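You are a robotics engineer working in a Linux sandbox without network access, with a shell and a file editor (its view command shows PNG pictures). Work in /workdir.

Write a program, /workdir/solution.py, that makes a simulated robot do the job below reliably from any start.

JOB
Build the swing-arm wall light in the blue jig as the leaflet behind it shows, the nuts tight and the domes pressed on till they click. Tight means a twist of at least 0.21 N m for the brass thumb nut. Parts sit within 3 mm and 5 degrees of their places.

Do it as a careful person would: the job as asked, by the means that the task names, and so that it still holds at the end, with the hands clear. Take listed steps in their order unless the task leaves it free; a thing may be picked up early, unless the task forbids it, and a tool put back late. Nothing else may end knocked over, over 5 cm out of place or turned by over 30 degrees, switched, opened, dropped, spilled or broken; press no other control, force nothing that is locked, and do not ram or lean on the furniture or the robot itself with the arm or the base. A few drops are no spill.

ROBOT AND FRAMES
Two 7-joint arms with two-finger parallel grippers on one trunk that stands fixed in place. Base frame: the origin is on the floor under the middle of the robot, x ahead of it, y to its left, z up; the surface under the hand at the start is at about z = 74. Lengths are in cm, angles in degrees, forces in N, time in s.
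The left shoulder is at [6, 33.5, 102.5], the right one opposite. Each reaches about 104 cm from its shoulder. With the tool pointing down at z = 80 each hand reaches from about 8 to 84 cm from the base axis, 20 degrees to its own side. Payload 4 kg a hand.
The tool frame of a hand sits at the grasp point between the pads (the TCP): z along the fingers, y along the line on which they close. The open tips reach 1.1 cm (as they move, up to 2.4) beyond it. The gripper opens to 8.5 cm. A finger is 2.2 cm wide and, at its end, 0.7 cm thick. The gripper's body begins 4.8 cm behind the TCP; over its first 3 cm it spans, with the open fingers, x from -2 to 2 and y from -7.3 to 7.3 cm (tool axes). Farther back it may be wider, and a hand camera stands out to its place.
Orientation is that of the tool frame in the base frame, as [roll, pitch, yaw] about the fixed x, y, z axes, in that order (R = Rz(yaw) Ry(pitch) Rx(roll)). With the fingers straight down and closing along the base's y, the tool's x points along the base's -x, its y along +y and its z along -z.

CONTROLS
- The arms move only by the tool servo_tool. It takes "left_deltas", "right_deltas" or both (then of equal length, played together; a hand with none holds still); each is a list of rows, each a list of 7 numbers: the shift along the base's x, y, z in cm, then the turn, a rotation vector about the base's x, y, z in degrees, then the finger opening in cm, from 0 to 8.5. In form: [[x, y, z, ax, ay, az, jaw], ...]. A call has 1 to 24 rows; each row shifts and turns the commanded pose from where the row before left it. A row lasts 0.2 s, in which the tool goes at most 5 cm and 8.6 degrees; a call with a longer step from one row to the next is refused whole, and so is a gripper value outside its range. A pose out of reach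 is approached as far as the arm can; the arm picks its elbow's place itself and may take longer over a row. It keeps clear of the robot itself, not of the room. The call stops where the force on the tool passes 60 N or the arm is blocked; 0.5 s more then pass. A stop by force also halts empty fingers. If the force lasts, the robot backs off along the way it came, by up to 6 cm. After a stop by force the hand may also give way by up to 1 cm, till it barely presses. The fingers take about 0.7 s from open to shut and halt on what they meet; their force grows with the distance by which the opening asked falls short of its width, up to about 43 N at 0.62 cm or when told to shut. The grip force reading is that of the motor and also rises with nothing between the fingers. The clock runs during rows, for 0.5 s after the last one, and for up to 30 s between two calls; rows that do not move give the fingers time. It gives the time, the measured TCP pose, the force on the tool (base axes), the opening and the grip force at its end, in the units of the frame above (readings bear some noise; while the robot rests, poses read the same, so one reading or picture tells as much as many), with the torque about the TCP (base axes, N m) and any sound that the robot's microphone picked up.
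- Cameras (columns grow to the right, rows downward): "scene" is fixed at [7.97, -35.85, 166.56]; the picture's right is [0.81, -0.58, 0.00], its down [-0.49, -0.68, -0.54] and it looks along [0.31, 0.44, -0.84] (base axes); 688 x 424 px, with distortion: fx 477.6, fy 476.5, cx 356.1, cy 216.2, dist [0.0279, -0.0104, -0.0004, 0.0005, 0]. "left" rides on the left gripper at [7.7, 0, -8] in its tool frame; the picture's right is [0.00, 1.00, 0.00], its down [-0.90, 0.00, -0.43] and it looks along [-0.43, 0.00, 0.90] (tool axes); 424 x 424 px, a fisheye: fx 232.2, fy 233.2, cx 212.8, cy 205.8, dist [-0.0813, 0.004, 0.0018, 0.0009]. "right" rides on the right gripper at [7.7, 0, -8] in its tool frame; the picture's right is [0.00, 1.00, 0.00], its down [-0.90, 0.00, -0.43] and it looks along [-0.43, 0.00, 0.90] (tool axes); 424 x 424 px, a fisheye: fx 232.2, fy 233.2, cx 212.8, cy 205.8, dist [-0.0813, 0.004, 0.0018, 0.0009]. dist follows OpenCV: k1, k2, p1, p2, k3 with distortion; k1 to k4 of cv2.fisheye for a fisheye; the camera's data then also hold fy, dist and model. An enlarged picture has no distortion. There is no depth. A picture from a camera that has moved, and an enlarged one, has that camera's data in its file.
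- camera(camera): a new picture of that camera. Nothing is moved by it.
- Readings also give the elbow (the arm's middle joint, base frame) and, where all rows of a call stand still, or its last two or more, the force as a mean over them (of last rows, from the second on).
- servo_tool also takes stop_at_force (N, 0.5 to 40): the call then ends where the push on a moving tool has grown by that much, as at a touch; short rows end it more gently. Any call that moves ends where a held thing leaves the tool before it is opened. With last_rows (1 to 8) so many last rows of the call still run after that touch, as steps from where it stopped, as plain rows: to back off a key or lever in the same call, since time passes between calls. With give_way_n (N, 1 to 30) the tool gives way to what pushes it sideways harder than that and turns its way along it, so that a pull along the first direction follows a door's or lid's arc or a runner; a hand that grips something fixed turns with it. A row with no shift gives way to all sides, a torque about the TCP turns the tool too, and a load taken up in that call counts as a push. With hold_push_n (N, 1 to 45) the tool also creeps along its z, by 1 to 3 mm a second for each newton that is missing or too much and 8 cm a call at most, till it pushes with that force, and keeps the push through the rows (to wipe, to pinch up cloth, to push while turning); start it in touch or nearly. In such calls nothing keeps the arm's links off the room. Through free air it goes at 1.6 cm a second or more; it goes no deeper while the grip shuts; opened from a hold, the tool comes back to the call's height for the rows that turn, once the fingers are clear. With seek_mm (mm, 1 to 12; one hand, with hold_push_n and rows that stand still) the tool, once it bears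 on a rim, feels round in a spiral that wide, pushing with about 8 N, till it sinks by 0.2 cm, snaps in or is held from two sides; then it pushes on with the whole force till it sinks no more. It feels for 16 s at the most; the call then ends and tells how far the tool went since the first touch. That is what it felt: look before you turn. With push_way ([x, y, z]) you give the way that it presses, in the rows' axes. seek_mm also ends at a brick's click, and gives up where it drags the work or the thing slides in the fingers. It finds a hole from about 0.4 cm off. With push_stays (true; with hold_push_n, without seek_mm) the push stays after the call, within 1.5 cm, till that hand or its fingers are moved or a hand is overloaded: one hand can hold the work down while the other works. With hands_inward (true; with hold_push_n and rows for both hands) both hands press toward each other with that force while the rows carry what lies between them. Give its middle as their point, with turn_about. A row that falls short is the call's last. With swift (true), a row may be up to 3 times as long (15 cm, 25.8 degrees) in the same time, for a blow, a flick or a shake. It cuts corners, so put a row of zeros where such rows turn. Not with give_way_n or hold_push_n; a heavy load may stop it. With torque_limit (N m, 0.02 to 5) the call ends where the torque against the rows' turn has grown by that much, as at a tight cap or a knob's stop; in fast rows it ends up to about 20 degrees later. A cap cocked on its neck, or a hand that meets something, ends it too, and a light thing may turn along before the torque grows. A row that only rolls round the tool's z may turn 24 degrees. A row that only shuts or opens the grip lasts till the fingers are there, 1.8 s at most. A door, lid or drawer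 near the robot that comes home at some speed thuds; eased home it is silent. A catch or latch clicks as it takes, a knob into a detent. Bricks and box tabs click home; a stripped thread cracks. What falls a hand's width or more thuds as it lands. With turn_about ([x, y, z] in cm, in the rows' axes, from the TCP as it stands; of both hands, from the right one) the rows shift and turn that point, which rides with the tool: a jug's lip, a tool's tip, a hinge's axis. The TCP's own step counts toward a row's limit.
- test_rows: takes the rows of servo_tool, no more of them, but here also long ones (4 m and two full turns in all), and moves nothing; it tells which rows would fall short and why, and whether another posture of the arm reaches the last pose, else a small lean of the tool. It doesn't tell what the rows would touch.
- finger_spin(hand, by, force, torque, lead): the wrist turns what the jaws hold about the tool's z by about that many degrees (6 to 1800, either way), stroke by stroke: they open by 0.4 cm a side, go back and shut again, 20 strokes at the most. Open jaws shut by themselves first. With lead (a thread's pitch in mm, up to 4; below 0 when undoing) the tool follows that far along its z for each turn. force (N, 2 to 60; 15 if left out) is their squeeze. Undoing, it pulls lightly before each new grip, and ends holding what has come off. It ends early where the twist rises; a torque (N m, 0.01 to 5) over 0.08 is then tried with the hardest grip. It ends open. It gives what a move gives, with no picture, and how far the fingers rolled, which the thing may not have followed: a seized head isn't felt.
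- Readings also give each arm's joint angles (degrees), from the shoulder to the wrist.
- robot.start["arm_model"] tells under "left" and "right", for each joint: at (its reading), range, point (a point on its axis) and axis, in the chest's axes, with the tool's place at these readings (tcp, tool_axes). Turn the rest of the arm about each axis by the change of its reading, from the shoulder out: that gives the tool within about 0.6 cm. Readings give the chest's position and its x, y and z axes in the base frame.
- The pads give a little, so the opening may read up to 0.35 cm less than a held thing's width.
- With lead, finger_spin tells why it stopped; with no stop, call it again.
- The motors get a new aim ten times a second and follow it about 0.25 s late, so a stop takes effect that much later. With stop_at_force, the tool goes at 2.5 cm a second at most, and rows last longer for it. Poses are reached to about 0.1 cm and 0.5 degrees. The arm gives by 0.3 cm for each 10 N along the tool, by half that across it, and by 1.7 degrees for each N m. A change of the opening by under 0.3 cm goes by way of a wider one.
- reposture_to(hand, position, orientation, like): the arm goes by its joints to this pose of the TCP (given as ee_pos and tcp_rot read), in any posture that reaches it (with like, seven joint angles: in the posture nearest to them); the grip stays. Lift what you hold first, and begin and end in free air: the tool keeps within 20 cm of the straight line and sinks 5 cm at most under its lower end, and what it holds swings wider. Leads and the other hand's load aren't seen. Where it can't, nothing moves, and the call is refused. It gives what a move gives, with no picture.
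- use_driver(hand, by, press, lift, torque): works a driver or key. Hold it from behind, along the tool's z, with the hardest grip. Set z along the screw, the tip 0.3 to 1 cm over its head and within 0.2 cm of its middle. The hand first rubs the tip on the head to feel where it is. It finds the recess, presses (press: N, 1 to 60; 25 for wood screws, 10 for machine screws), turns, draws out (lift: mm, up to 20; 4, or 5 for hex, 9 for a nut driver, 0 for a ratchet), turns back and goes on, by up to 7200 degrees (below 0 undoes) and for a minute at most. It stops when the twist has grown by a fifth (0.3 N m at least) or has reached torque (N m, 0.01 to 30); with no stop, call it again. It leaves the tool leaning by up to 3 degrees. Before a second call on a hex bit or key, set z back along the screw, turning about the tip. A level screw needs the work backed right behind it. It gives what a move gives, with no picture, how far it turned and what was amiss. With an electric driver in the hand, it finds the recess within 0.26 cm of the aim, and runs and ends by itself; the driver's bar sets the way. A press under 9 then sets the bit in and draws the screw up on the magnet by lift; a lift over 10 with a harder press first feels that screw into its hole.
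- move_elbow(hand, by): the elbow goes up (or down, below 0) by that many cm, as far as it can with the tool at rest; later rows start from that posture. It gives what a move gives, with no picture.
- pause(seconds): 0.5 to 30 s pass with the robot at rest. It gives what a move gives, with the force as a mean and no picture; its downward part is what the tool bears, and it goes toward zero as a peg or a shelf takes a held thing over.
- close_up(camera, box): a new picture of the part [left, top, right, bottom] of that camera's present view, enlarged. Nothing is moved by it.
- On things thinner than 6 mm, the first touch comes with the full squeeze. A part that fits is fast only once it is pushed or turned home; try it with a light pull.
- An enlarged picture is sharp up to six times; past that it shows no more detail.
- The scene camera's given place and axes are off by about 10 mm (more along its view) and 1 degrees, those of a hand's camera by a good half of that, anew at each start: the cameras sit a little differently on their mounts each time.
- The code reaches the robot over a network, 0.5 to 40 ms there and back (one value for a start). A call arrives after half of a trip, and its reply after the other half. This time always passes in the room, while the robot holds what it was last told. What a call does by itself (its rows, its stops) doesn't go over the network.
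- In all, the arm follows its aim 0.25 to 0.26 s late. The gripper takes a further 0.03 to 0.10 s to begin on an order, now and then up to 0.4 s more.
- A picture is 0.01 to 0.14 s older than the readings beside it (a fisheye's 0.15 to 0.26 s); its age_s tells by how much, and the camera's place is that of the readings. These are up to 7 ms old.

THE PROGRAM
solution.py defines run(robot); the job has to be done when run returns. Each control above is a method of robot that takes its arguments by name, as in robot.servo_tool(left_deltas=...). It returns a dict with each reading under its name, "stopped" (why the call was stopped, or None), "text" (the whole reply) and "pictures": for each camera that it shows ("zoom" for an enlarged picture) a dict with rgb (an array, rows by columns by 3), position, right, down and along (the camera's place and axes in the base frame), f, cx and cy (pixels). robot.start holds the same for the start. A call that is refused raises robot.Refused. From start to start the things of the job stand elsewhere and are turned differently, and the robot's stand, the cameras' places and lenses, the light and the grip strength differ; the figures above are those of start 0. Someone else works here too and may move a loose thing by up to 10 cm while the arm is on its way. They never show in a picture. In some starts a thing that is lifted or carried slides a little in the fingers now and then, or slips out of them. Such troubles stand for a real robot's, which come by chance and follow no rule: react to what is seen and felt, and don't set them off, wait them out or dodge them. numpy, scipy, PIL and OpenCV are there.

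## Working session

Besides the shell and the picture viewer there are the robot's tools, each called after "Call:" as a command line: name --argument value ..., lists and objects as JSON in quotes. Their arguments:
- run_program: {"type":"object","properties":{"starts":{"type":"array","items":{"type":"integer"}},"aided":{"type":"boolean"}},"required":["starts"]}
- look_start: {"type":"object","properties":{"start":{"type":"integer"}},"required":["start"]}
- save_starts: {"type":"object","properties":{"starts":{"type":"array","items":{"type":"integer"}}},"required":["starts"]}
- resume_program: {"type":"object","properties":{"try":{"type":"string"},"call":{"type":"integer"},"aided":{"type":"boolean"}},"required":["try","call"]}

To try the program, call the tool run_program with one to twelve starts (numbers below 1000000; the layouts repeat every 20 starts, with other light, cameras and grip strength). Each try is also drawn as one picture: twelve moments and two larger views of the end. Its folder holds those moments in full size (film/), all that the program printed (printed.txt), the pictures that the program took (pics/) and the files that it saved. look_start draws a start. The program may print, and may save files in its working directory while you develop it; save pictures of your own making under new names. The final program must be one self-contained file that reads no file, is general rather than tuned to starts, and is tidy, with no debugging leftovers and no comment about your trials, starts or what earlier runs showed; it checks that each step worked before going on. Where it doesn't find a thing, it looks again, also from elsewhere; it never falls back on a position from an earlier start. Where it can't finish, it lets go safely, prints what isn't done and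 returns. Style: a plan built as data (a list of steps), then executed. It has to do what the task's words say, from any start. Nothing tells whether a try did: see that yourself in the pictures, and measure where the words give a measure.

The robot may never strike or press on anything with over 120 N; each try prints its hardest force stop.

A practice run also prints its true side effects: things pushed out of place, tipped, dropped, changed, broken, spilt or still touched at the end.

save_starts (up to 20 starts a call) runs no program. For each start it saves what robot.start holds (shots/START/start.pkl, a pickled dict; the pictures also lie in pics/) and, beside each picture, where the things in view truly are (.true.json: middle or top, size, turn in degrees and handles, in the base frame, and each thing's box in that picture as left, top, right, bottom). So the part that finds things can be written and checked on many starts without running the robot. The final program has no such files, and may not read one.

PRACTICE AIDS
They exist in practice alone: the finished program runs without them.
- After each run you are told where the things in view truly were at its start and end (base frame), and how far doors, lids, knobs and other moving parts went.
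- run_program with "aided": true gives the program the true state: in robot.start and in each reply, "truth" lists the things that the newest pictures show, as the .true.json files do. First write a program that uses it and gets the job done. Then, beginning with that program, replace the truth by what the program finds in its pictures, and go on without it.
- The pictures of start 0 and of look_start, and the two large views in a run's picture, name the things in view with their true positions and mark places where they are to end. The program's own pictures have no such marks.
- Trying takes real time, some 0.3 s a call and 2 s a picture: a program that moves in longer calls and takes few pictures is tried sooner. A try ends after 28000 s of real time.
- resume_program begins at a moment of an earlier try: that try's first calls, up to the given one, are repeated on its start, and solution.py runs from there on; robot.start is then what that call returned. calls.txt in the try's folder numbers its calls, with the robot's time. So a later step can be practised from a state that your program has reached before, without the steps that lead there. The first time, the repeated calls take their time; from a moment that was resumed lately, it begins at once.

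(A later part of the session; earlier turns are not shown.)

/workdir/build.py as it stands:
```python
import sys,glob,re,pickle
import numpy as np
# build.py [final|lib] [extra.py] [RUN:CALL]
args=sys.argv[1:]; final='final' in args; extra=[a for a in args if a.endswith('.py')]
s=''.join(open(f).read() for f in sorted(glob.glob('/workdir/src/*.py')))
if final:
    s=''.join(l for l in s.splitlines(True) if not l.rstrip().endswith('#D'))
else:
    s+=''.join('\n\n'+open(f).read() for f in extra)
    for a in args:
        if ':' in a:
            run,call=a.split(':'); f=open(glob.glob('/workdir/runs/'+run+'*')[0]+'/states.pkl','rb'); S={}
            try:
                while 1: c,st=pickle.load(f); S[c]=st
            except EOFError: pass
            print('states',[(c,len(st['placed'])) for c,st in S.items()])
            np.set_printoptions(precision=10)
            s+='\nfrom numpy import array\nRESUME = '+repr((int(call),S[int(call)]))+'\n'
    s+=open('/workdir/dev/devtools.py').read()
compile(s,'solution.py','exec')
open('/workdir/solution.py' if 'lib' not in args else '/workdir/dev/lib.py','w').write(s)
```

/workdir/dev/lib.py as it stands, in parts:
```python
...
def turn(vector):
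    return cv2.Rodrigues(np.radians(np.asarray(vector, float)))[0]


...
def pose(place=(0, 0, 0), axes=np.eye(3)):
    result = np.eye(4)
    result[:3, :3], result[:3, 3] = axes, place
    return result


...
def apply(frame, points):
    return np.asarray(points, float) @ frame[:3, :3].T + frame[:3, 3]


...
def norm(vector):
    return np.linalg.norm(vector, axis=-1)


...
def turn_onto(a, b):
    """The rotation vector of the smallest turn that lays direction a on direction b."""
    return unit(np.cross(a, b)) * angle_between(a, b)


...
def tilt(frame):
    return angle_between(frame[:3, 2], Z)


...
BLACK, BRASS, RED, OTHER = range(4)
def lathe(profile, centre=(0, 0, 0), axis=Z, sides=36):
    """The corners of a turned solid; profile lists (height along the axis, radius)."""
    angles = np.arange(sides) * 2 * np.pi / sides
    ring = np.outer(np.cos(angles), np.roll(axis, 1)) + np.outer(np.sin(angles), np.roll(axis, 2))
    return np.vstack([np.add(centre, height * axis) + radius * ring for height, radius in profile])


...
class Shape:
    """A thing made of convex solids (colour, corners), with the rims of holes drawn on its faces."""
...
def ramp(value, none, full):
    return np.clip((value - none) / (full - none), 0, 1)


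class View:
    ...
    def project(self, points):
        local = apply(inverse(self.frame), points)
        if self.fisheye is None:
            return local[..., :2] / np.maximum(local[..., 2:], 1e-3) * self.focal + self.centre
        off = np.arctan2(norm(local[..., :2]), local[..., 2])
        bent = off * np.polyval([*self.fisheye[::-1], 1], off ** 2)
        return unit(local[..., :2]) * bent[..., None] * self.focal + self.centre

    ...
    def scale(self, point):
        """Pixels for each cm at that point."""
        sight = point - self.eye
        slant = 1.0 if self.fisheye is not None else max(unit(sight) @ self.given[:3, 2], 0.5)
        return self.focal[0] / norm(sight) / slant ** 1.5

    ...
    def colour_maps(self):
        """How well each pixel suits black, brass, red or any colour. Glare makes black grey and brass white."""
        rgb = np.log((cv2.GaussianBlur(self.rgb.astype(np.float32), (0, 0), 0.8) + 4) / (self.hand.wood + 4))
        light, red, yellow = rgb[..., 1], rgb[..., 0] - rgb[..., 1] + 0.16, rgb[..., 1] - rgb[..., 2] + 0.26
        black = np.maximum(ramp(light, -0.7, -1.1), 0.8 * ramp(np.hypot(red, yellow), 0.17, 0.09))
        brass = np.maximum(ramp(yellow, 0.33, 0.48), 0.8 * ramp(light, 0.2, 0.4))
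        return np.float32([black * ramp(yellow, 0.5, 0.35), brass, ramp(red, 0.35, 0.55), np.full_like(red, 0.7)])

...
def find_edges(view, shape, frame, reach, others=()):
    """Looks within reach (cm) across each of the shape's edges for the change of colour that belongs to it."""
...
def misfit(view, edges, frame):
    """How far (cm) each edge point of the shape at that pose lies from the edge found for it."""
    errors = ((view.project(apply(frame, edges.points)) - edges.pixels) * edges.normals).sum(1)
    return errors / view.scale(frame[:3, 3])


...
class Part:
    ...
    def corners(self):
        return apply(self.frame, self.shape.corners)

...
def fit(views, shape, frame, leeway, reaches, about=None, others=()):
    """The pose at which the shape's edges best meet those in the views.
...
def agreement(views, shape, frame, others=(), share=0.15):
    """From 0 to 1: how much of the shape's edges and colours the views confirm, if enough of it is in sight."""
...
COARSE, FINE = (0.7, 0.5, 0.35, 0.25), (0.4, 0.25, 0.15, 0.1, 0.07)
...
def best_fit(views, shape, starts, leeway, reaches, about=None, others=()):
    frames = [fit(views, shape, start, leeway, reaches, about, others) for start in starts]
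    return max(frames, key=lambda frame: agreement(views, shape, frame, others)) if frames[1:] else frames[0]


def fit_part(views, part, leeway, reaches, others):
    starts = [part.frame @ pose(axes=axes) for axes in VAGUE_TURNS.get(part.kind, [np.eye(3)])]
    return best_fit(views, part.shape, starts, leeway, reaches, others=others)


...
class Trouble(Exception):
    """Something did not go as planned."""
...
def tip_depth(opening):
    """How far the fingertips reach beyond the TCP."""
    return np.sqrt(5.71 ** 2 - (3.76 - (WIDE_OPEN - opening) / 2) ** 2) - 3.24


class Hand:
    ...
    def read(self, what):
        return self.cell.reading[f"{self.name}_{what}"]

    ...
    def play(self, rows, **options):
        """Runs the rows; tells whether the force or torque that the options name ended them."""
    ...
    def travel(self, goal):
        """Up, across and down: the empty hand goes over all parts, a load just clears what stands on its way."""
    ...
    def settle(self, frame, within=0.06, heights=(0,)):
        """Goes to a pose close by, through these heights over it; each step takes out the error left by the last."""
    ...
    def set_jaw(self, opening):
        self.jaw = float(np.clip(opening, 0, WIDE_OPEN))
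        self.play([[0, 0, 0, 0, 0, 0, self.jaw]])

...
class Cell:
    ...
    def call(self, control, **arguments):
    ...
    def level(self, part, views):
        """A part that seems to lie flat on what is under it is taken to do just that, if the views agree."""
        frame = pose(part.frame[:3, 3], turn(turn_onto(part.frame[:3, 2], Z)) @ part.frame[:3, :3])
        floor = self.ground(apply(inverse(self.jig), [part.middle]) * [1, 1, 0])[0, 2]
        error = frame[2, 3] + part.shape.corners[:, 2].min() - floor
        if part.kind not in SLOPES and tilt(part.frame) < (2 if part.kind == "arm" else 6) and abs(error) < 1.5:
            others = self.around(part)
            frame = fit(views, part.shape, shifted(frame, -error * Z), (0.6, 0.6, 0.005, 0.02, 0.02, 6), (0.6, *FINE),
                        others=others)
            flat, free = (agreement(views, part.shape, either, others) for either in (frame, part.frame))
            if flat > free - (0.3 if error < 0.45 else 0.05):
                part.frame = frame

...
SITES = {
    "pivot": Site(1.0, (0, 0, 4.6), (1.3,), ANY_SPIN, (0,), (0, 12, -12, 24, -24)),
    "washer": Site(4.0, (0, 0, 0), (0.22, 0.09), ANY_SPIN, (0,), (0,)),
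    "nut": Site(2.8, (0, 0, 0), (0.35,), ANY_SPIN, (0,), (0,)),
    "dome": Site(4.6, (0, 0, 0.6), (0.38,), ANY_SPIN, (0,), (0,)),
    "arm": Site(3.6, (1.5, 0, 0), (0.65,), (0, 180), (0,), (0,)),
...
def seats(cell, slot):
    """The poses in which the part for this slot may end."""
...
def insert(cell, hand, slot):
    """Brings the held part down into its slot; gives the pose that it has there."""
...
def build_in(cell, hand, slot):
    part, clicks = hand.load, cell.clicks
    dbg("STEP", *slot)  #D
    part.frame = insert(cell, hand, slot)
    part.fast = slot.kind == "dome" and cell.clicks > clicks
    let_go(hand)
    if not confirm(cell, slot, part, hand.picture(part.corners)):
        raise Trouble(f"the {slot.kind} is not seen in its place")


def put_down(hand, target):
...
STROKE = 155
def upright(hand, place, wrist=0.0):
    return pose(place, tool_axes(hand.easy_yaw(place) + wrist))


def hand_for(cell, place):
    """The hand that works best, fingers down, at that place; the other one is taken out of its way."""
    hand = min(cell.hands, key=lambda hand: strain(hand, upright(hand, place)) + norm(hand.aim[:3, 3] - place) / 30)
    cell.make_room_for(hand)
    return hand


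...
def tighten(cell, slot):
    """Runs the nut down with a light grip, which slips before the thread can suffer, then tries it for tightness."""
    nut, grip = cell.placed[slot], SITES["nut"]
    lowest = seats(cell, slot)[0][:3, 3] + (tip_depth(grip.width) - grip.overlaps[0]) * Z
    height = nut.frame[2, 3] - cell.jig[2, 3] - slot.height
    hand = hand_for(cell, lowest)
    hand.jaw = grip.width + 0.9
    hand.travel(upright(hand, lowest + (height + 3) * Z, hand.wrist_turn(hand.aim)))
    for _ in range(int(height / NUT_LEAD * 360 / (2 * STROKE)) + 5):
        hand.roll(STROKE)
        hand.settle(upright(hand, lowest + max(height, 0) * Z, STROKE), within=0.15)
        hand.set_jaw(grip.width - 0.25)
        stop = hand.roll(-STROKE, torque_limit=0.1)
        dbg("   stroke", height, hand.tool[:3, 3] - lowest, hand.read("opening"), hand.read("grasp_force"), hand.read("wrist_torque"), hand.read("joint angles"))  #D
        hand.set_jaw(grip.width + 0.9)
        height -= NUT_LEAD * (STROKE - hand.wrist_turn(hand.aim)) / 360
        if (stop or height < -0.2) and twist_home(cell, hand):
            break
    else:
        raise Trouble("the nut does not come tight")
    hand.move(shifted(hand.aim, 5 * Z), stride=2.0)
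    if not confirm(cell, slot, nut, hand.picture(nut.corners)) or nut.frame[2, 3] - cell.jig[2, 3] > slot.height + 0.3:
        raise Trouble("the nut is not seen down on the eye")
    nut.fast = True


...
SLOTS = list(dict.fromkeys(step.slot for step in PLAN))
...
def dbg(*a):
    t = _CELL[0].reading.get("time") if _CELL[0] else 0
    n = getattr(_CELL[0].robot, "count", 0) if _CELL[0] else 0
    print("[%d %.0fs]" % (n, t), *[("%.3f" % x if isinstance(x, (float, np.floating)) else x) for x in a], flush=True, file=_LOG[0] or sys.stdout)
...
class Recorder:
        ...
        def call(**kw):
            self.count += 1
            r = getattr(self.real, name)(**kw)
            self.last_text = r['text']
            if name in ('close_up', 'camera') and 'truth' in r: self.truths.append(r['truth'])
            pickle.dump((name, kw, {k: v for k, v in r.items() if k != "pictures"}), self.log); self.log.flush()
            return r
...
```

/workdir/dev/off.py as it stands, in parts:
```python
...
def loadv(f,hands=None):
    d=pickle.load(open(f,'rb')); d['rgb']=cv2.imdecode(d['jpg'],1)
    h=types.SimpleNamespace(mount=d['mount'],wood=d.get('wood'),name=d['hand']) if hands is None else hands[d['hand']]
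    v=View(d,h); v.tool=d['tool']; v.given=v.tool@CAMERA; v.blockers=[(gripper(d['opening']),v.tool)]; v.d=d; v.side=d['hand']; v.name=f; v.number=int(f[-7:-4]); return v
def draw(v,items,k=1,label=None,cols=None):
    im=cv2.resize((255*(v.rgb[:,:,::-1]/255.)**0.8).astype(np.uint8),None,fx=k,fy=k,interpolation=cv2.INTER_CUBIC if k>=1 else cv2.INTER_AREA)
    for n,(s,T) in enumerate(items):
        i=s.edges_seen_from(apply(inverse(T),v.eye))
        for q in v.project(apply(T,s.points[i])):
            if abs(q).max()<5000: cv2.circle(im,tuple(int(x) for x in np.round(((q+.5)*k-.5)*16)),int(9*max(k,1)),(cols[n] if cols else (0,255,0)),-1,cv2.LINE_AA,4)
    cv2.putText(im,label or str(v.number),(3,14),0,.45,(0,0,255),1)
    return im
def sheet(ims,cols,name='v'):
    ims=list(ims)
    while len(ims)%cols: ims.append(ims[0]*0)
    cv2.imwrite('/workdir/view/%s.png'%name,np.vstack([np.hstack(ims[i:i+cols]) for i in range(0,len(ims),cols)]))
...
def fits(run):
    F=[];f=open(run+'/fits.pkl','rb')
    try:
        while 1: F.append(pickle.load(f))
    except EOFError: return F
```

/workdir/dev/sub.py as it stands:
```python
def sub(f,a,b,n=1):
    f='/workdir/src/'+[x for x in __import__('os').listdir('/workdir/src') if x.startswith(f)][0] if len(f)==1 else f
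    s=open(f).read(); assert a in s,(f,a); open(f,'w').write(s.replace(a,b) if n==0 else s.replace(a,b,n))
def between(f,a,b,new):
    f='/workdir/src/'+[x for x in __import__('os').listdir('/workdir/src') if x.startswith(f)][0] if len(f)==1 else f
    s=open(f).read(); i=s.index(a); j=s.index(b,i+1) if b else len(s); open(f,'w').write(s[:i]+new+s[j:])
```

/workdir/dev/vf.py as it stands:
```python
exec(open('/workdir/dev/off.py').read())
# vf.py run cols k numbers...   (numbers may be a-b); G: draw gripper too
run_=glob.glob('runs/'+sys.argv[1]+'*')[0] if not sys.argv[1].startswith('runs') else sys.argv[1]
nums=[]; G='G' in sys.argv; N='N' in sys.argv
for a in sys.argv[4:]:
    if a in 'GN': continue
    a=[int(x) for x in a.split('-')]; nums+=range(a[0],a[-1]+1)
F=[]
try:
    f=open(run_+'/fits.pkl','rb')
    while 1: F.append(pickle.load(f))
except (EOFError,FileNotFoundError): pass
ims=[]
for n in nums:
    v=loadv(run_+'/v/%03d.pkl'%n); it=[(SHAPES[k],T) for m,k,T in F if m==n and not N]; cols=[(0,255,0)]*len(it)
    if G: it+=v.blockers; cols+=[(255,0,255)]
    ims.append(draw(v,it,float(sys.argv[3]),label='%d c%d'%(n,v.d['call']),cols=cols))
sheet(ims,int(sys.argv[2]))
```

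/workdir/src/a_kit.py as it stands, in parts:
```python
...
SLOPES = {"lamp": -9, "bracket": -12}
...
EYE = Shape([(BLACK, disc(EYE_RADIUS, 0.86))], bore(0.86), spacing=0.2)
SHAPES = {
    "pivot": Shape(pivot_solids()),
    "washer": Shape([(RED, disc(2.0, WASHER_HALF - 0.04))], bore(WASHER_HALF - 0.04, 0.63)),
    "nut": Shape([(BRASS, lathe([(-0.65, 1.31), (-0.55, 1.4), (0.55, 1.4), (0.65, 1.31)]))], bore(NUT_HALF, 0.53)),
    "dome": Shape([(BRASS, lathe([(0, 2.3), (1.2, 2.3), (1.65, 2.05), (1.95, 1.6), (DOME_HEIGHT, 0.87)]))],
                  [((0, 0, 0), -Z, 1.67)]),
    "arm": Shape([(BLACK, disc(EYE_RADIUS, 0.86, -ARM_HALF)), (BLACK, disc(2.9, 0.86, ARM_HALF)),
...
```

```bash
cd /workdir; sed -i 's/\[((0, 0, 0), -Z, 1.67)\]/[((0, 0, 0), -Z, 1.76)]/' src/a_kit.py; python3 build.py lib; cat > dev/e4.py <<'EOF'
exec(open('/workdir/dev/off.py').read())
S=SHAPES['dome']; ims=[]
RING=Shape([(BRASS,lathe([(0,1.76),(0.02,1.76)]))],spacing=0.2)
for run in sys.argv[1:]:
    run='/workdir/runs/'+run; out=[]
    log=open(run+'/log.txt').read()
    for n,kind,F in fits(run):
        if kind!='dome' or ('track %d '%n) not in log: continue
        v=loadv(run+'/v/%03d.pkl'%n)
        lee=(0.6,0.6,0.4,1,1,6)
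        A=fit([v],S,F,lee,(0.6,*FINE)); B=fit([v],S,A@pose(1.2*Z,turn(180*X)),lee,(0.6,*FINE))
        out.append('%d: %.2f %.2f r%.2f z%.1f;'%(n,agreement([v],S,A),agreement([v],S,B),agreement([v],RING,B),B[2,3]))
        if len(ims)<8 and n>115: ims.append(draw(v,[(S,B)],0.7))
    print(run[-12:],*out)
sheet(ims,4)
EOF
python3 dev/e4.py 021_start0 021_start3 021_start4 021_start11 021_start19 021_start21 021_start27 021_start35
```

```text
s/021_start0 29: 1.00 0.58 r0.14 z76.3; 30: 0.98 0.57 r0.16 z76.4; 120: 0.99 0.61 r0.22 z76.4; 121: 0.99 0.55 r0.10 z76.4; 124: 0.99 0.64 r0.26 z76.3; 125: 1.00 0.60 r0.20 z76.4; 128: 0.91 0.90 r1.00 z76.9; 129: 0.92 0.90 r1.00 z77.1; 142: 0.98 0.96 r1.00 z77.2; 143: 0.96 0.97 r0.99 z77.3; 156: 0.99 0.96 r0.99 z77.2; 157: 0.97 0.96 r0.95 z77.3; 170: 0.97 0.97 r1.00 z77.2; 171: 0.96 0.97 r0.98 z77.3; 184: 0.99 0.97 r1.00 z77.1; 185: 0.96 0.97 r1.00 z77.3; 198: 1.00 0.96 r0.99 z77.2; 199: 0.94 0.93 r0.87 z77.3; 212: 0.98 0.96 r1.00 z77.2; 213: 0.95 0.95 r0.97 z77.3;
s/021_start3 29: 0.99 0.59 r0.10 z76.3; 30: 1.00 0.56 r0.10 z76.4; 126: 0.99 0.60 r0.15 z76.3; 127: 1.00 0.58 r0.23 z76.4; 130: 0.97 0.94 r1.00 z77.0; 131: 0.87 0.95 r0.99 z77.2; 144: 0.95 0.91 r1.00 z76.9; 145: 0.95 0.90 r1.00 z77.1; 158: 0.97 0.90 r1.00 z76.9; 159: 0.90 0.86 r0.96 z77.1; 172: 0.95 0.92 r1.00 z76.9; 173: 0.93 0.91 r1.00 z77.1; 186: 0.92 0.88 r1.00 z76.9; 187: 0.90 0.87 r1.00 z77.1; 217: 0.96 0.97 r1.00 z77.0; 218: 0.96 0.97 r1.00 z77.2;
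s/021_start4 88: 1.00 0.59 r0.11 z76.3; 89: 1.00 0.60 r0.17 z76.3; 92: 0.98 0.65 r0.31 z76.3; 93: 1.00 0.67 r0.33 z76.3; 96: 0.99 0.61 r0.23 z76.3; 97: 1.00 0.61 r0.25 z76.3;
/021_start11 74: 1.00 0.61 r0.22 z76.5; 75: 1.00 0.60 r0.22 z76.5; 78: 1.00 0.62 r0.21 z76.4; 79: 1.00 0.57 r0.18 z76.5; 82: 1.00 0.60 r0.17 z76.4; 83: 1.00 0.54 r0.13 z76.5;
/021_start19 89: 1.00 0.62 r0.18 z76.5; 90: 1.00 0.55 r0.16 z76.5; 93: 0.88 0.62 r0.27 z76.4; 94: 0.91 0.54 r0.15 z76.4; 97: 0.90 0.63 r0.32 z76.4; 98: 0.96 0.59 r0.22 z76.4;
/021_start21 91: 0.99 0.58 r0.10 z76.4; 92: 0.99 0.57 r0.12 z76.5; 95: 0.97 0.61 r0.25 z76.4; 96: 0.97 0.60 r0.21 z76.5; 99: 0.95 0.59 r0.17 z76.4; 100: 0.95 0.62 r0.21 z76.5;
/021_start27 74: 0.98 0.56 r0.12 z76.3; 75: 0.96 0.52 r0.13 z76.4; 79: 0.99 0.62 r0.17 z76.3; 80: 0.98 0.60 r0.15 z76.3; 83: 0.93 0.62 r0.19 z76.3; 84: 0.93 0.60 r0.16 z76.4;
/021_start35 75: 1.00 0.59 r0.19 z76.4; 76: 0.98 0.58 r0.24 z76.4; 80: 0.99 0.66 r0.29 z76.4; 81: 0.99 0.58 r0.19 z76.4; 84: 0.99 0.61 r0.22 z76.4; 85: 1.00 0.58 r0.15 z76.4;
```

```bash
cd /workdir; cat > /tmp/p3.py <<'EOF'
exec(open('/workdir/dev/sub.py').read())
sub('/workdir/src/a_kit.py','''SHAPES = {''','''SOCKET = Shape([(BRASS, lathe([(0, 1.76), (0.02, 1.76)]))], spacing=0.2)
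SHAPES = {''')
sub('c','''    return best_fit(views, part.shape, starts, leeway, reaches, others=others)
''','''    frame = best_fit(views, part.shape, starts, leeway, reaches, others=others)
    if part.kind == "dome" and frame[2, 2] > 0:
        # From above, only its socket tells a dome on its back from an upright one.
        on_back = fit(views, part.shape, frame @ pose(1.2 * Z, turn(180 * X)), leeway, FINE, others=others)
        return on_back if agreement(views, SOCKET, on_back, others) > 0.6 else frame
    return frame
''')
sub('e','''        frame = pose(part.frame[:3, 3], turn(turn_onto(part.frame[:3, 2], Z)) @ part.frame[:3, :3])
''','''        slant = turn_onto(part.frame[:3, 2], np.sign(part.frame[2, 2]) * Z)
        frame = pose(part.frame[:3, 3], turn(slant) @ part.frame[:3, :3])
''')
sub('e','''        error = frame[2, 3] + part.shape.corners[:, 2].min() - floor
        if part.kind not in SLOPES and tilt(part.frame) < (2''','''        error = apply(frame, part.shape.corners)[:, 2].min() - floor
        if part.kind not in SLOPES and norm(slant) < (2''')
EOF
python3 /tmp/p3.py; python3 build.py lib; grep -n -B7 -A1 TROUBLE runs/021_start32/log.txt | grep -v -E "settled|stroke " | cut -c1-190; for s in 4 26 19; do grep -B4 TROUBLE runs/021_start$s/log.txt | cut -c1-190;  grep -A4 TROUBLE runs/021_start$s/log.txt | grep -E "survey|truth" | cut -c1-300; done
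```

```text
129-[330 426s]    lowered arm left 0.057 [-0.03 -0.06] [0.0, -0.2, 0.6] [-0.01, -0.02, 0.01]
130-[334 429s]    confirm 59 arm ('right', 'middle') [-0.03 -0.03 -0.01] [-0.15  0.11 -0.31] 0.872 0.450
131-[334 429s]    pivot 59 [-0.07 -0.08] 0.262 True 0.693
132-[334 429s]    pivot 59 [-0.   -0.03] 0.140 True 0.883
133-[335 429s] PICK nut right [41.59 -9.03 76.06] 3.206 4.800 (0, 0, 0) -150.000 [ 0. -0.  0.] lean 0
134-[338 432s]    track 60 nut [41.64 -9.03 76.06] 0.000 -0.690 0.869
135-[341 434s]    track 61 nut [41.64 -9.03 76.06] 0.000 -0.508 0.000
136:[341 434s] TROUBLE put on the nut (right) the nut is not where it was
137-[346 440s]    confirm 62 nut ('right',) [0.03 0.07 0.26] [-0.13  0.07  0.  ] 0.058 0.450
--
176-[452 616s]    short: right [ 0.05 -0.09  0.15] [-0.27 -0.59 90.74] [9.2, 49.2, -33.4, 75.9, 27.3, 62.8, 95.6] stopped in row 3 (right hand): the torque grew by the amount asked; the comm
178-[455 631s]    spin 0.300 fingers rolled: 12.0 | strokes: 2 | stopped: the twist at the wrist rose to the torque asked for
179-[458 633s]    confirm 79 nut ('right',) [0.09 0.   0.33] [0.01 0.24 0.01] 0.843 0.450
180-[458 633s]    pivot 79 [ 0.01 -0.1 ] 0.392 True 0.844
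181:[458 633s] TROUBLE tighten the nut (right) the nut is not seen down on the eye
182-[461 636s]    confirm 80 nut ('right',) [-0.03 -0.03  0.34] [ 0.12 -0.03  0.03] 0.884 0.450
--
197-[513 707s]    track 92 nut [41.66  5.61 76.06] 0.000 0.453 0.806
199-[518 713s]    gripped nut 2.780 37.600 [0.08 0.03 0.03] [-0.14  0.14  0.15] [-0.2, -0.2, 0.1]
200-[519 714s] STEP nut ('left',) 7.930
201-[522 718s]    held 93 nut moved [ 0.05  0.   -0.02] [0.1  0.02 0.05] 0.553
202-[524 719s]    held 94 nut moved [ 0.2  -0.02 -0.1 ] [ -1.76 -42.25  -1.64] 0.591
203-[526 721s]    held 95 nut moved [ 0.05  0.   -0.02] [0.06 0.01 0.04] 0.572
204:[526 721s] TROUBLE put on the nut (left) the nut cannot be made out in the fingers
205-[527 721s] PUT DOWN nut [54.46 37.51 76.06] tilt 0
--
251-[648 932s]    track 114 nut [ 40.94 -18.07  76.06] 0.000 2.171 0.733
253-[651 937s]    gripped nut 2.760 38.000 [ 0.08  0.04 -0.06] [-0.05  0.08 -0.03] [0.2, 1.2, 0.4]
254-[652 938s] STEP nut ('middle',) 7.930
255-[655 943s]    held 115 nut moved [ 0.08  0.   -0.  ] [ 0.1  -0.16 -0.  ] 0.590
256-[657 944s]    held 116 nut moved [ 0.27 -0.   -0.13] [ -0.57 -42.35  -0.52] 0.544
257-[659 946s]    held 117 nut moved [ 0.08  0.   -0.01] [ 0.01 -0.25  0.05] 0.585
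258:[659 946s] TROUBLE put on the nut (middle) the nut cannot be made out in the fingers
259-[660 946s] PUT DOWN nut [48.46 13.51 76.06] tilt 0
[88 137s]    confirm 22 pivot ('right',) [0.06 0.02 0.  ] [0.01 0.   0.57] 0.913 0.660
[91 141s] PICK pivot left [28.8  35.54 78.3 ] 5.021 3.000 (0, 0, 4.6) 120.000 [10.39  6.   -0.  ] lean 12
[94 144s]    track 23 pivot [28.79 35.49 78.3 ] 0.001 66.323 0.933
[97 146s]    track 24 pivot [28.79 35.49 78.3 ] 0.000 66.708 0.022
[97 146s] TROUBLE put on the pivot (left) the pivot is not where it was
[91 147s]    confirm 22 pivot ('right',) [-0.   -0.01  0.  ] [0.01 0.   0.72] 0.915 0.660
[94 150s] PICK pivot left [38.91 14.12 78.39] 1.496 3.000 (0, 0, 4.6) -30.000 [ 0. -0.  0.] lean 0
[97 154s]    track 23 pivot [38.89 14.12 78.39] 0.000 167.482 0.803
[100 156s]    track 24 pivot [38.89 14.12 78.39] 0.000 167.475 0.009
[100 156s] TROUBLE put on the pivot (left) the pivot is not where it was
[336 441s]    pivot 58 [ 0.07 -0.  ] 0.190 True 0.903
[337 441s] PICK nut right [31.65 -6.67 75.94] 3.118 4.800 (0, 0, 0) -135.000 [ 0. -0.  0.] lean 0
[340 444s]    track 59 nut [31.67 -6.67 75.94] 0.000 0.127 0.889
[343 447s]    track 60 nut [31.67 -6.67 75.94] 0.000 0.620 0.004
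[343 447s] TROUBLE put on the nut (right) the nut is not where it was
```

```bash
cd /workdir; for r in runs/021_*; do echo -n "${r:5} "; grep " jig " $r/log.txt | cut -c1-200; done; python3 dev/vf.py 021_start32 4 0.7 60 61 79 92 93 94 115 105
```

```text
021_start0 [34 50s] jig [56.49  9.49 75.2 ] 0.008 [-0.2  -0.1  -0.7  -0.66 -0.05 -0.33] [-0.14  0.57  0.44 -0.29 -0.02  0.11] [0.71 0.9  0.82 0.78 0.78 0.77 0.9  0.8  0.82 0.82]
021_start11 [35 50s] jig [51.51 -5.47 75.3 ] 0.038 [ 0.16 -0.86  0.79  0.77  0.17 -0.07] [-0.3  -0.26 -0.2  -0.43  0.12 -0.03] [0.78 0.88 0.82 0.76 0.79 0.72 0.86 0.8  0.78 0.76]
021_start19 [34 48s] jig [51.47  4.54 75.29] 0.046 [ 0.01 -0.29 -0.43 -0.28  0.18  0.13] [ 0.27 -0.1  -0.51  0.05  0.52 -0.3 ] [0.75 0.89 0.74 0.63 0.63 0.79 0.86 0.77 0.89 0.82]
021_start21 [34 48s] jig [46.51  4.53 75.28] 0.020 [-0.56 -0.3   0.66 -0.1  -0.5  -0.5 ] [-0.1  -0.09  0.3  -0.03  0.06 -0.27] [0.75 0.89 0.78 0.72 0.71 0.76 0.91 0.8  0.86 0.8 ]
021_start22 [34 48s] jig [46.5  -0.48 75.28] 0.013 [-0.06 -0.22  0.1  -0.3  -0.54  0.14] [ 0.05 -0.07 -0.27 -0.05 -0.15 -0.49] [0.76 0.88 0.76 0.73 0.8  0.73 0.87 0.78 0.85 0.76]
021_start26 [35 51s] jig [51.49 -5.48 75.28] 0.018 [ 0.38  0.4  -0.33  0.42  0.15 -0.05] [-0.13 -0.43  0.33 -0.13  0.1  -0.18] [0.8  0.92 0.8  0.75 0.7  0.73 0.89 0.8  0.81 0.82]
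021_start27 [34 49s] jig [56.49  4.51 75.19] 0.002 [-0.26  0.42  0.99  0.19 -0.04  0.69] [ 0.    0.22  0.57 -0.07 -0.08  0.73] [0.73 0.9  0.85 0.71 0.77 0.73 0.88 0.77 0.81 0.73]
021_start3 [34 50s] jig [61.49 -5.47 75.23] 0.033 [-0.32  0.3   0.11 -0.08  0.08  0.18] [-0.11 -0.34 -0.13  0.2   0.16 -0.39] [0.76 0.89 0.83 0.75 0.74 0.72 0.85 0.74 0.87 0.79]
021_start32 [34 49s] jig [61.46  9.52 75.41] 0.006 [-0.46 -0.27  1.21  0.48 -0.2  -0.13] [ 0.07  0.43  0.69 -0.45  0.69  0.  ] [0.84 0.92 0.83 0.81 0.8  0.79 0.92 0.85 0.86 0.6 ]
021_start33 [34 47s] jig [56.51 -0.45 75.26] 0.046 [ 0.49  0.29  1.28  0.02  0.38 -0.24] [ 0.11 -0.1   0.03 -0.31  0.29 -0.02] [0.82 0.9  0.84 0.76 0.66 0.74 0.87 0.78 0.82 0.76]
021_start35 [34 48s] jig [56.5  -5.47 75.22] 0.025 [ 0.29 -0.19  0.18 -0.12  0.15 -0.12] [-0.33  0.33 -0.49 -0.33  0.37 -0.13] [0.77 0.88 0.78 0.63 0.81 0.74 0.88 0.84 0.82 0.79]
021_start4 [34 48s] jig [46.5  -0.48 75.19] 0.013 [-0.64 -0.12  0.05  0.02 -0.22  0.26] [-0.23  0.24 -0.49  0.31  0.02  0.15] [0.74 0.89 0.75 0.72 0.8  0.77 0.9  0.79 0.87 0.81]
```

View /workdir/view/v.png

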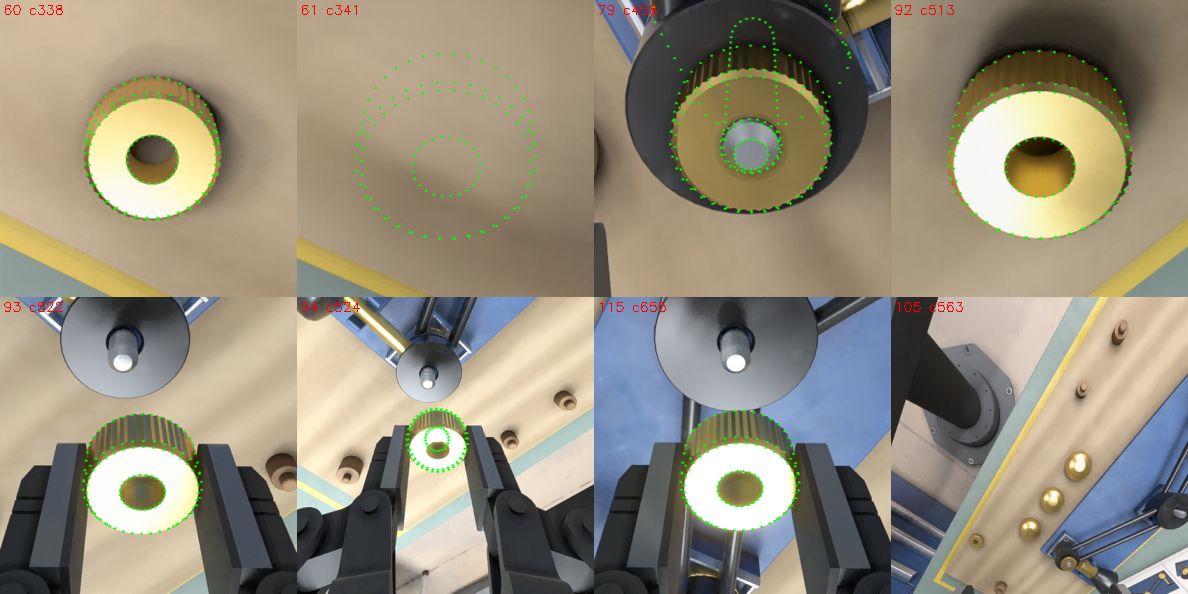

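```bash
cd /workdir; for r in runs/021_*; do echo -n "${r:9} z$(grep ' jig ' $r/log.txt | sed -E 's/.*jig \[[ 0-9.-]+ +[0-9.-]+ +(7[0-9.]+) *\].*/\1/') "; for k in pivot arm lamp bracket washer nut dome; do echo -n "| ${k:0:1} "; grep "lowered $k" $r/log.txt | head -3 | awk '{printf "%.2f ", $6}'; done; echo -n "| P "; grep "pressed" $r/log.txt | awk '{printf "%.2f/%s ", $4, $5}'; echo -n "| cn "; grep "confirm.* nut" $r/log.txt | sed -E 's/.*\) \[ *[0-9.-]+ +[0-9.-]+ +([0-9.-]+) *\].*/\1/' | head -7 | tr '\n' ' '; echo; done
```

```text
start0 z75.2 | p 0.07 0.10 0.09 | a 0.02 0.01 | l 0.03 0.03 | b 0.15 | w 0.28 0.24 3.58 | n 0.09 0.88 0.95 | d 1.05 -0.06 -0.03 | P | cn 0.76 0.23 0.85 0.06 0.29 0.38 0.39 
start11 z75.3 | p 0.03 0.06 0.04 | a 0.02 -0.01 | l -0.00 | b 0.05 | w 0.02 0.25 0.19 | n 0.93 0.93 0.88 | d -0.07 -0.05 -0.09 | P | cn 0.86 0.11 0.9 0.11 0.87 0.05 
start19 z75.29 | p 0.07 0.02 0.06 | a -0.02 0.03 | l 0.12 | b 0.06 | w 0.16 0.16 0.20 | n 0.96 1.28 0.89 | d -0.02 -0.07 -0.07 | P | cn 0.31 0.34 0.33 0.92 0.28 0.83 0.12 
start21 z75.28 | p 0.08 0.12 0.12 | a 0.10 3.18 -0.02 | l 0.02 | b 0.18 | w 0.14 0.30 0.19 | n 0.89 0.95 0.97 | d -0.07 -0.01 0.00 | P | cn 0.89 0.07 0.9 0.12 0.98 0.11 
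start22 z75.28 | p 0.05 0.09 0.09 | a 0.00 -0.01 | l 0.04 | b 0.09 | w 0.20 0.25 0.18 | n 0.91 0.90 0.91 | d 0.77 -0.03 -0.06 | P -0.10/1 | cn 0.75 0.09 0.89 0.1 0.9 0.1 
start26 z75.28 | p 0.00 0.04 0.04 | a -0.03 0.01 | l 0.07 | b -0.09 | w 0.31 3.46 0.07 | n 0.90 0.91 0.93 | d -0.04 -0.06 -0.03 | P | cn 0.79 0.25 0.9 0.05 0.86 0.02 
start27 z75.19 | p 0.04 0.05 0.06 | a -0.01 -0.01 | l -0.06 | b 0.01 | w 0.18 0.25 0.40 | n 0.90 0.90 0.92 | d 0.81 -0.05 -0.05 | P -0.03/1 | cn 0.89 0.09 0.96 -0.02 0.86 0.02 
start3 z75.23 | p -0.03 0.02 0.03 | a -0.05 -0.04 | l 0.01 | b -0.12 | w 0.02 0.21 0.17 | n -0.04 0.86 0.08 | d 0.98 -0.06 0.62 | P -0.87/0 | cn 0.84 0.12 0.05 0.33 0.25 0.32 0.04 
start32 z75.41 | p 0.06 0.10 0.08 | a 0.01 0.06 | l 0.12 | b 0.05 | w 0.22 0.08 3.37 | n 0.98 -0.00 0.93 | d 0.03 -0.02 0.00 | P | cn 0.26 0.33 0.32 0.94 0.33 0.34 0.29 
start33 z75.26 | p -0.02 0.07 0.04 | a 0.01 -0.03 | l 0.01 | b 0.07 | w 0.07 0.19 0.11 | n 0.89 0.89 0.90 | d -0.05 -0.06 -0.05 | P | cn 0.86 0.06 0.86 0.1 0.73 0.01 
start35 z75.22 | p 0.05 0.08 0.09 | a 0.01 0.05 | l 0.07 | b 0.08 | w 0.47 0.49 0.31 | n 0.89 1.34 0.94 | d 0.86 -0.05 0.63 | P -0.06/1 -0.03/1 | cn 0.72 0.14 0.95 0.3 0.71 -0.07 
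start4 z75.19 | p 0.01 0.02 -0.02 | a -0.02 -0.05 | l 0.04 | b 0.05 | w 0.31 0.23 0.30 | n 0.90 0.89 0.91 | d -0.08 -0.05 -0.09 | P | cn 0.89 0.14 0.93 0.04 0.89 0.1 
```

```bash
cd /workdir; cat > dev/e5.py <<'EOF'
exec(open('/workdir/dev/off.py').read())
import re,collections
def terms(view,shape,frame):
    slack = 0.05 + 0.7 / view.scale(frame[:3, 3])
    edges = find_edges(view, shape, frame, 2 * slack, ())
    u, v = np.clip(view.project(apply(frame, shape.inner[edges.index])), 0, view.size - 1).astype(int).T
    met = edges.strength * ramp(np.abs(misfit(view, edges, frame)), 1.6 * slack, 0.6 * slack)
    facing = (edges.normals @ lathe([(0, 1)], sides=16)[:8, :2].T) ** 4 + 0.01
    return np.sqrt(met.mean() * (met @ facing / facing.sum(0)).min()), view.colour_maps[shape.colour[edges.index], v, u].mean()
R=collections.defaultdict(list)
for run in sorted(glob.glob('/workdir/runs/021_*')):
    log=open(run+'/log.txt').read(); seen=set()
    for n,kind,F in fits(run):
        if ('held %d %s'%(n,kind)) in log and n not in seen:
            seen.add(n); v=loadv(run+'/v/%03d.pkl'%n)
            R[kind].append((agreement([v],SHAPES[kind],F),*terms(v,SHAPES[kind],F),run[-7:],n,v.hand.wood))
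for k,r in R.items():
    r.sort(key=lambda e:e[0]); print(k,len(r),'median %.2f'%np.median([e[0] for e in r]),*['q%.2f e%.2f c%.2f %s/%d;'%e[:5] for e in r[:7]])
print(R['nut'][0][5])
EOF
python3 dev/e5.py
```

```text
pivot 36 median 0.92 q0.86 e0.86 c0.80 start26/39; q0.86 e0.86 c0.81 start27/21; q0.86 e0.86 c0.82 start22/25; q0.88 e0.88 c0.82 start11/29; q0.88 e0.88 c0.81 start35/21; q0.88 e0.88 c0.79 start11/25; q0.88 e0.88 c0.80 _start4/39;
arm 25 median 0.91 q0.85 e0.85 c0.91 _start3/77; q0.85 e0.85 c0.90 start26/72; q0.85 e0.85 c0.89 start21/74; q0.87 e0.87 c0.90 start19/57; q0.88 e0.88 c0.89 start35/57; q0.89 e0.89 c0.82 start32/33; q0.89 e0.89 c0.91 start32/58;
lamp 12 median 0.88 q0.84 e0.84 c0.91 start21/53; q0.84 e0.84 c0.94 start27/37; q0.84 e0.84 c0.91 start22/37; q0.86 e0.86 c0.92 _start4/51; q0.87 e0.87 c0.91 start35/37; q0.88 e0.88 c0.91 start33/37; q0.88 e0.88 c0.92 start11/37;
washer 39 median 0.83 q0.75 e0.75 c0.90 start33/41; q0.77 e0.77 c0.90 start22/41; q0.77 e0.77 c0.90 start27/41; q0.79 e0.79 c0.90 _start0/71; q0.79 e0.79 c0.90 _start4/63; q0.80 e0.80 c0.90 start27/45; q0.80 e0.80 c0.90 start19/49;
bracket 12 median 0.86 q0.80 e0.80 c0.91 start21/69; q0.82 e0.82 c0.82 start22/53; q0.82 e0.82 c0.78 start32/54; q0.83 e0.83 c0.96 start11/53; q0.84 e0.89 c0.60 start33/53; q0.86 e0.86 c0.93 start19/53; q0.86 e0.86 c0.72 start27/53;
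nut 49 median 0.87 q0.54 e0.60 c0.57 start32/116; q0.55 e0.86 c0.35 start32/93; q0.57 e0.88 c0.35 start32/95; q0.58 e0.89 c0.36 start32/117; q0.59 e0.89 c0.36 start32/115; q0.59 e0.66 c0.56 start32/94; q0.65 e0.65 c0.79 _start3/86;
dome 56 median 0.90 q0.45 e0.45 c1.00 _start3/189; q0.51 e0.51 c0.97 start22/76; q0.74 e0.74 c1.00 _start3/146; q0.79 e0.79 c1.00 _start3/132; q0.81 e0.81 c1.00 _start3/188; q0.81 e0.81 c0.96 start21/101; q0.84 e0.84 c0.95 start33/96;
[232. 208. 169.]
```

```bash
cd /workdir; cat > /tmp/p4.py <<'EOF'
exec(open('/workdir/dev/sub.py').read())
sub('b','''        rgb = np.log((cv2.GaussianBlur(self.rgb.astype(np.float32), (0, 0), 0.8) + 4) / (self.hand.wood + 4))
''','''        smooth = cv2.GaussianBlur(self.rgb.astype(np.float32), (0, 0), 0.8)
        rgb = np.log((smooth + 4) / (self.hand.wood + 4))
''')
sub('b','''        brass = np.maximum(ramp(yellow, 0.33, 0.48), 0.8 * ramp(light, 0.2, 0.4))
''','''        glare = np.maximum(ramp(light, 0.2, 0.4), ramp(smooth[..., 1], 238, 250))
        brass = np.maximum(ramp(yellow, 0.33, 0.48), 0.8 * glare)
''')
sub('g','''    part.frame = insert(cell, hand, slot)
    part.fast''','''    part.frame = felt = insert(cell, hand, slot)
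    part.fast''')
sub('g','''        raise Trouble(f"the {slot.kind} is not seen in its place")
''','''        raise Trouble(f"the {slot.kind} is not seen in its place")
    part.frame[2, 3] = felt[2, 3]
''')
sub('g','> slot.height + 0.3:','> slot.height + 0.55:')
sub('g','(2 * STROKE)) + 5)','(2 * STROKE)) + 7)')
EOF
python3 /tmp/p4.py; python3 build.py lib; python3 dev/e5.py | grep -E "^nut|^dome|^pivot"; grep -n -E "STEP nut|spin" runs/021_start19/log.txt | cut -c1-100
cat > dev/x_tq.py <<'EOF'
def resumed(cell):
    slot = next(s for s in SLOTS if s.kind == "nut"); grip = SITES["nut"]
    lowest = seats(cell, slot)[0][:3, 3] + (tip_depth(grip.width) - grip.overlaps[0]) * Z
    hand = hand_for(cell, lowest); hand.jaw = grip.width + 0.9
    hand.travel(upright(hand, lowest + 3 * Z, 60))
    def sweep(step, n):
        out = []
        for k in range(n):
            hand.play([[0, 0, 0, *(step * hand.aim[:3, 2]), hand.jaw]])
            cell.call("pause", seconds=0.6)
            out.append(hand.read("wrist_torque")[2])
        dbg("   ", step, np.array(out), hand.read("opening"), hand.read("grasp_force"), hand.read("force"), hand.read("wrist_torque"))
    for depth, wrist in ((0, 60), (-0.22, 60), (0.3, 60), (0.6, 60), (0, 67), (0, -30)):
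        hand.settle(upright(hand, lowest + depth * Z, wrist), within=0.05)
        dbg("DEPTH", depth, wrist)
        sweep(0, 4)
        hand.set_jaw(0); sweep(0, 2); sweep(2.5, 16); sweep(10, 4)
        hand.set_jaw(grip.width + 0.9)
    hand.settle(upright(hand, lowest, -30), within=0.05)
    hand.set_jaw(0); sweep(-1.0, 24)
    hand.set_jaw(grip.width + 0.9)
EOF
python3 build.py dev/x_tq.py 021_start19:0 2>&1 | head -1
```

```text
pivot 36 median 0.92 q0.86 e0.86 c0.80 start26/39; q0.86 e0.86 c0.81 start27/21; q0.86 e0.86 c0.82 start22/25; q0.88 e0.88 c0.82 start11/29; q0.88 e0.88 c0.81 start35/21; q0.88 e0.88 c0.79 start11/25; q0.88 e0.88 c0.80 _start4/39;
nut 49 median 0.88 q0.60 e0.60 c0.80 start32/116; q0.65 e0.65 c0.79 _start3/86; q0.66 e0.66 c0.78 start32/94; q0.69 e0.69 c0.81 _start0/102; q0.72 e0.72 c0.76 _start3/88; q0.76 e0.76 c0.73 _start3/87; q0.82 e0.82 c0.93 _start3/89;
dome 56 median 0.90 q0.45 e0.45 c1.00 _start3/189; q0.51 e0.51 c0.97 start22/76; q0.74 e0.74 c1.00 _start3/146; q0.79 e0.79 c1.00 _start3/132; q0.81 e0.81 c1.00 _start3/188; q0.81 e0.81 c0.96 start21/101; q0.84 e0.84 c0.95 start33/96;
152:[399 519s] STEP nut ('right',) 7.930
178:[460 678s]    spin 0.300 fingers rolled: 360.0 | strokes: 3
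179:[462 690s]    spin 0.250 fingers rolled: 60.0 | strokes: 1
180:[464 706s]    spin 0.225 fingers rolled: 52.0 | strokes: 2 | stopped: the twist at the wrist ros
188:[481 725s] STEP nut ('left',) 7.930
212:[538 867s]    spin 0.300 fingers rolled: 360.0 | strokes: 3
213:[540 878s]    spin 0.250 fingers rolled: 60.0 | strokes: 1
214:[542 890s]    spin 0.225 fingers rolled: 2.0 | strokes: 2 | stopped: the twist at the wrist rose
222:[556 905s] STEP nut ('middle',) 7.930
244:[610 1031s]    spin 0.300 fingers rolled: 172.0 | strokes: 3 | stopped: the twist at the wrist r
states [(61, 0), (87, 1), (114, 2), (144, 3), (173, 4), (202, 5), (228, 6), (256, 7), (284, 8), (309, 9), (336, 10), (343, 10), (388, 10), (412, 11), (467, 11), (495, 12), (545, 12), (569, 13), (613, 13), (640, 14), (667, 15)]
```

```bash
cd /workdir; python3 build.py dev/x_tq.py 021_start19:467 >/dev/null; sed -n 465,470p runs/021_start19/calls.txt | cut -c1-120
```

```text
465 707.6 s servo_tool
466 708.6 s pause
467 708.7 s close_up
468 708.9 s test_rows
469 712.0 s servo_tool
470 712.0 s test_rows
```

Call:
resume_program --try "021_start19" --call 467 --aided true

```text
start 19: the program ran to its end; ended at 1082 s after 391 calls; force stops 0; side effects: none; picture: runs/022_start19/film.png
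truly, at the start (base frame, cm): short twin-rod arm middle [45.3, 31.0, 76.1], turned -180.0 degrees; short twin-rod arm middle [45.3, -22.0, 76.1], turned -180.0 degrees; black wall bracket middle [49.0, 43.5, 76.5], turned 158.0 degrees; black lamp head middle [47.3, -33.2, 77.4], turned 175.0 degrees; flat-sided brass pivot middle [26.4, 31.4, 77.6], turned 90.0 degrees; red friction washer middle [32.0, 23.0, 76.6], turned -90.0 degrees; flat-sided brass pivot middle [38.7, 15.7, 78.3], turned -90.0 degrees; red friction washer middle [32.0, 15.7, 76.6], turned -90.0 degrees; flat-sided brass pivot middle [38.7, 8.4, 78.3], turned -90.0 degrees; red friction washer middle [32.0, 8.4, 76.6], turned -90.0 degrees; brass thumb nut middle [31.7, 0.6, 75.8], turned -90.0 degrees; brass dome middle [38.5, 0.6, 76.3], turned -90.0 degrees; brass thumb nut middle [31.7, -6.7, 75.8], turned -90.0 degrees; brass dome middle [38.5, -6.7, 76.3], turned -90.0 degrees; brass thumb nut middle [31.7, -14.0, 75.8], turned -90.0 degrees; brass dome middle [38.5, -14.0, 76.3], turned -90.0 degrees
truly, at the end (base frame, cm): short twin-rod arm middle [50.6, 12.7, 79.4], turned 115.0 degrees; short twin-rod arm middle [50.5, -3.9, 81.6], turned -115.0 degrees; black wall bracket middle [49.8, 21.7, 81.6], turned -90.0 degrees; black lamp head middle [51.2, -12.7, 79.4], turned -89.0 degrees; flat-sided brass pivot middle [54.5, 4.4, 81.0], turned 90.0 degrees; red friction washer middle [54.5, 4.4, 80.5], turned -88.0 degrees; flat-sided brass pivot middle [46.6, 21.7, 81.0], turned -90.0 degrees; red friction washer middle [46.6, 21.7, 80.5], turned -88.0 degrees; flat-sided brass pivot middle [46.5, -12.8, 81.0], turned -92.0 degrees; red friction washer middle [46.4, -12.7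, 80.5], turned -90.0 degrees; brass thumb nut middle [31.7, 0.6, 75.8], turned -90.0 degrees; brass dome middle [38.5, 0.6, 76.3], turned -90.0 degrees; brass thumb nut middle [46.5, -12.8, 83.1], turned -106.0 degrees; brass dome middle [38.5, -6.7, 76.3], turned -90.0 degrees; brass thumb nut middle [31.7, -14.0, 75.8], turned -90.0 degrees; brass dome middle [38.5, -14.0, 76.3], turned -90.0 degrees
real time 1760 s, cpu 2 s, 500 views
```

```bash
cd /workdir; grep -v settled runs/022*/log.txt | cut -c1-220
```

```text
[470 712s] DEPTH 0 60
[478 720s]     0 [0.01 0.01 0.02 0.01] 3.670 0.000 [0.3, -0.5, -0.7] [0.0, -0.03, 0.01]
[483 725s]     0 [-0.01  0.  ] 2.770 21.000 [-1.3, -0.3, 0.7] [-0.02, 0.05, 0.0]
[515 754s]     2.500 [ 0.18  0.12  0.15  0.13  0.13  0.09 -0.01  0.06  0.1   0.14  0.19  0.17  0.13  0.19  0.06  0.08] 2.790 20.400 [-1.7, 1.5, 0.4] [0.11, 0.1, 0.08]
[523 762s]     10 [0.18 0.09 0.17 0.09] 2.810 20.700 [-0.6, -0.4, -0.2] [0.04, 0.05, 0.09]
[528 767s] DEPTH -0.220 60
[536 774s]     0 [-0.02  0.    0.   -0.02] 3.680 0.100 [-0.2, -0.1, 0.4] [0.05, 0.01, -0.02]
[541 779s]     0 [-0.02  0.02] 2.750 21.000 [2.6, -0.1, -0.4] [-0.02, 0.03, 0.02]
[573 809s]     2.500 [0.18 0.17 0.15 0.15 0.15 0.12 0.12 0.08 0.12 0.15 0.15 0.17 0.15 0.14 0.08 0.09] 2.750 20.800 [-0.8, 0.6, 1.1] [0.02, 0.01, 0.09]
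[581 816s]     10 [0.17 0.09 0.13 0.15] 2.790 20.400 [-0.7, 2.1, -0.3] [0.04, 0.03, 0.15]
[584 820s] DEPTH 0.300 60
[592 828s]     0 [ 0.   -0.03  0.01  0.  ] 3.700 0.100 [-0.1, -0.5, 0.0] [-0.01, -0.01, 0.0]
[597 832s]     0 [0.02 0.01] 2.740 20.900 [1.4, 0.2, 0.1] [0.02, -0.02, 0.01]
[629 862s]     2.500 [0.15 0.15 0.14 0.13 0.14 0.1  0.09 0.01 0.07 0.15 0.15 0.17 0.16 0.11 0.1  0.08] 2.810 21.000 [-1.0, 1.9, -0.3] [0.06, -0.02, 0.08]
[637 870s]     10 [0.18 0.08 0.05 0.15] 2.790 20.700 [-0.7, 2.1, 0.2] [0.1, 0.03, 0.15]
[640 874s] DEPTH 0.600 60
[648 881s]     0 [-0.06  0.01  0.    0.02] 3.680 0.000 [0.5, -0.2, 0.2] [-0.01, -0.01, 0.02]
[653 886s]     0 [0.03 0.01] 2.760 20.700 [0.7, 0.1, 0.6] [0.01, -0.02, 0.01]
[685 916s]     2.500 [ 0.16  0.21  0.2   0.18  0.18  0.07  0.1   0.08  0.08  0.09  0.13  0.18  0.01  0.03 -0.03  0.02] 0.000 11.200 [-1.0, -0.5, 7.8] [0.0, 0.05, 0.02]
[693 923s]     10 [ 0.01 -0.04  0.   -0.03] 0.000 11.000 [0.1, -1.5, 8.6] [-0.01, 0.03, -0.03]
[696 929s] DEPTH 0 67
[704 936s]     0 [-0.03 -0.01 -0.02  0.  ] 3.660 0.100 [-0.3, 0.0, 0.0] [-0.02, -0.03, 0.0]
[709 941s]     0 [ 0.01 -0.02] 2.800 20.700 [1.7, 0.5, 0.1] [0.01, -0.03, -0.02]
[741 970s]     2.500 [0.09 0.07 0.08 0.18 0.17 0.23 0.16 0.18 0.15 0.09 0.09 0.01 0.11 0.14 0.18 0.22] 2.800 20.700 [-0.2, 0.1, 1.1] [0.01, 0.05, 0.22]
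[749 980s]     10 [0.02 0.16 0.09 0.05] 2.770 20.700 [2.5, 0.2, 1.0] [-0.05, -0.07, 0.05]
[752 982s] DEPTH 0 -30
[760 990s]     0 [ 0.   -0.03 -0.02  0.01] 3.690 0.000 [0.6, -0.9, -0.3] [-0.01, -0.02, 0.01]
[765 994s]     0 [-0.01  0.06] 2.780 21.000 [0.2, 3.1, -0.7] [0.05, 0.03, 0.06]
[797 1024s]     2.500 [0.15 0.13 0.15 0.17 0.15 0.15 0.14 0.13 0.08 0.07 0.1  0.15 0.16 0.15 0.12 0.11] 2.800 20.700 [0.2, -0.2, -0.4] [-0.02, -0.04, 0.11]
[805 1032s]     10 [0.12 0.12 0.05 0.14] 2.810 20.700 [-1.9, 0.0, -0.7] [0.01, 0.11, 0.14]
[857 1081s]     -1.000 [-0.12 -0.29 -0.13 -0.12 -0.16 -0.12 -0.13 -0.08 -0.12 -0.12 -0.11 -0.07 -0.11 -0.05 -0.08 -0.06 -0.03 -0.12 -0.11 -0.16 -0.16 -0.15 -0.14 -0.14] 2.770 21.100 [-0.1, 0.4, -0.3] [0.04, 0.0, -0.14]
```

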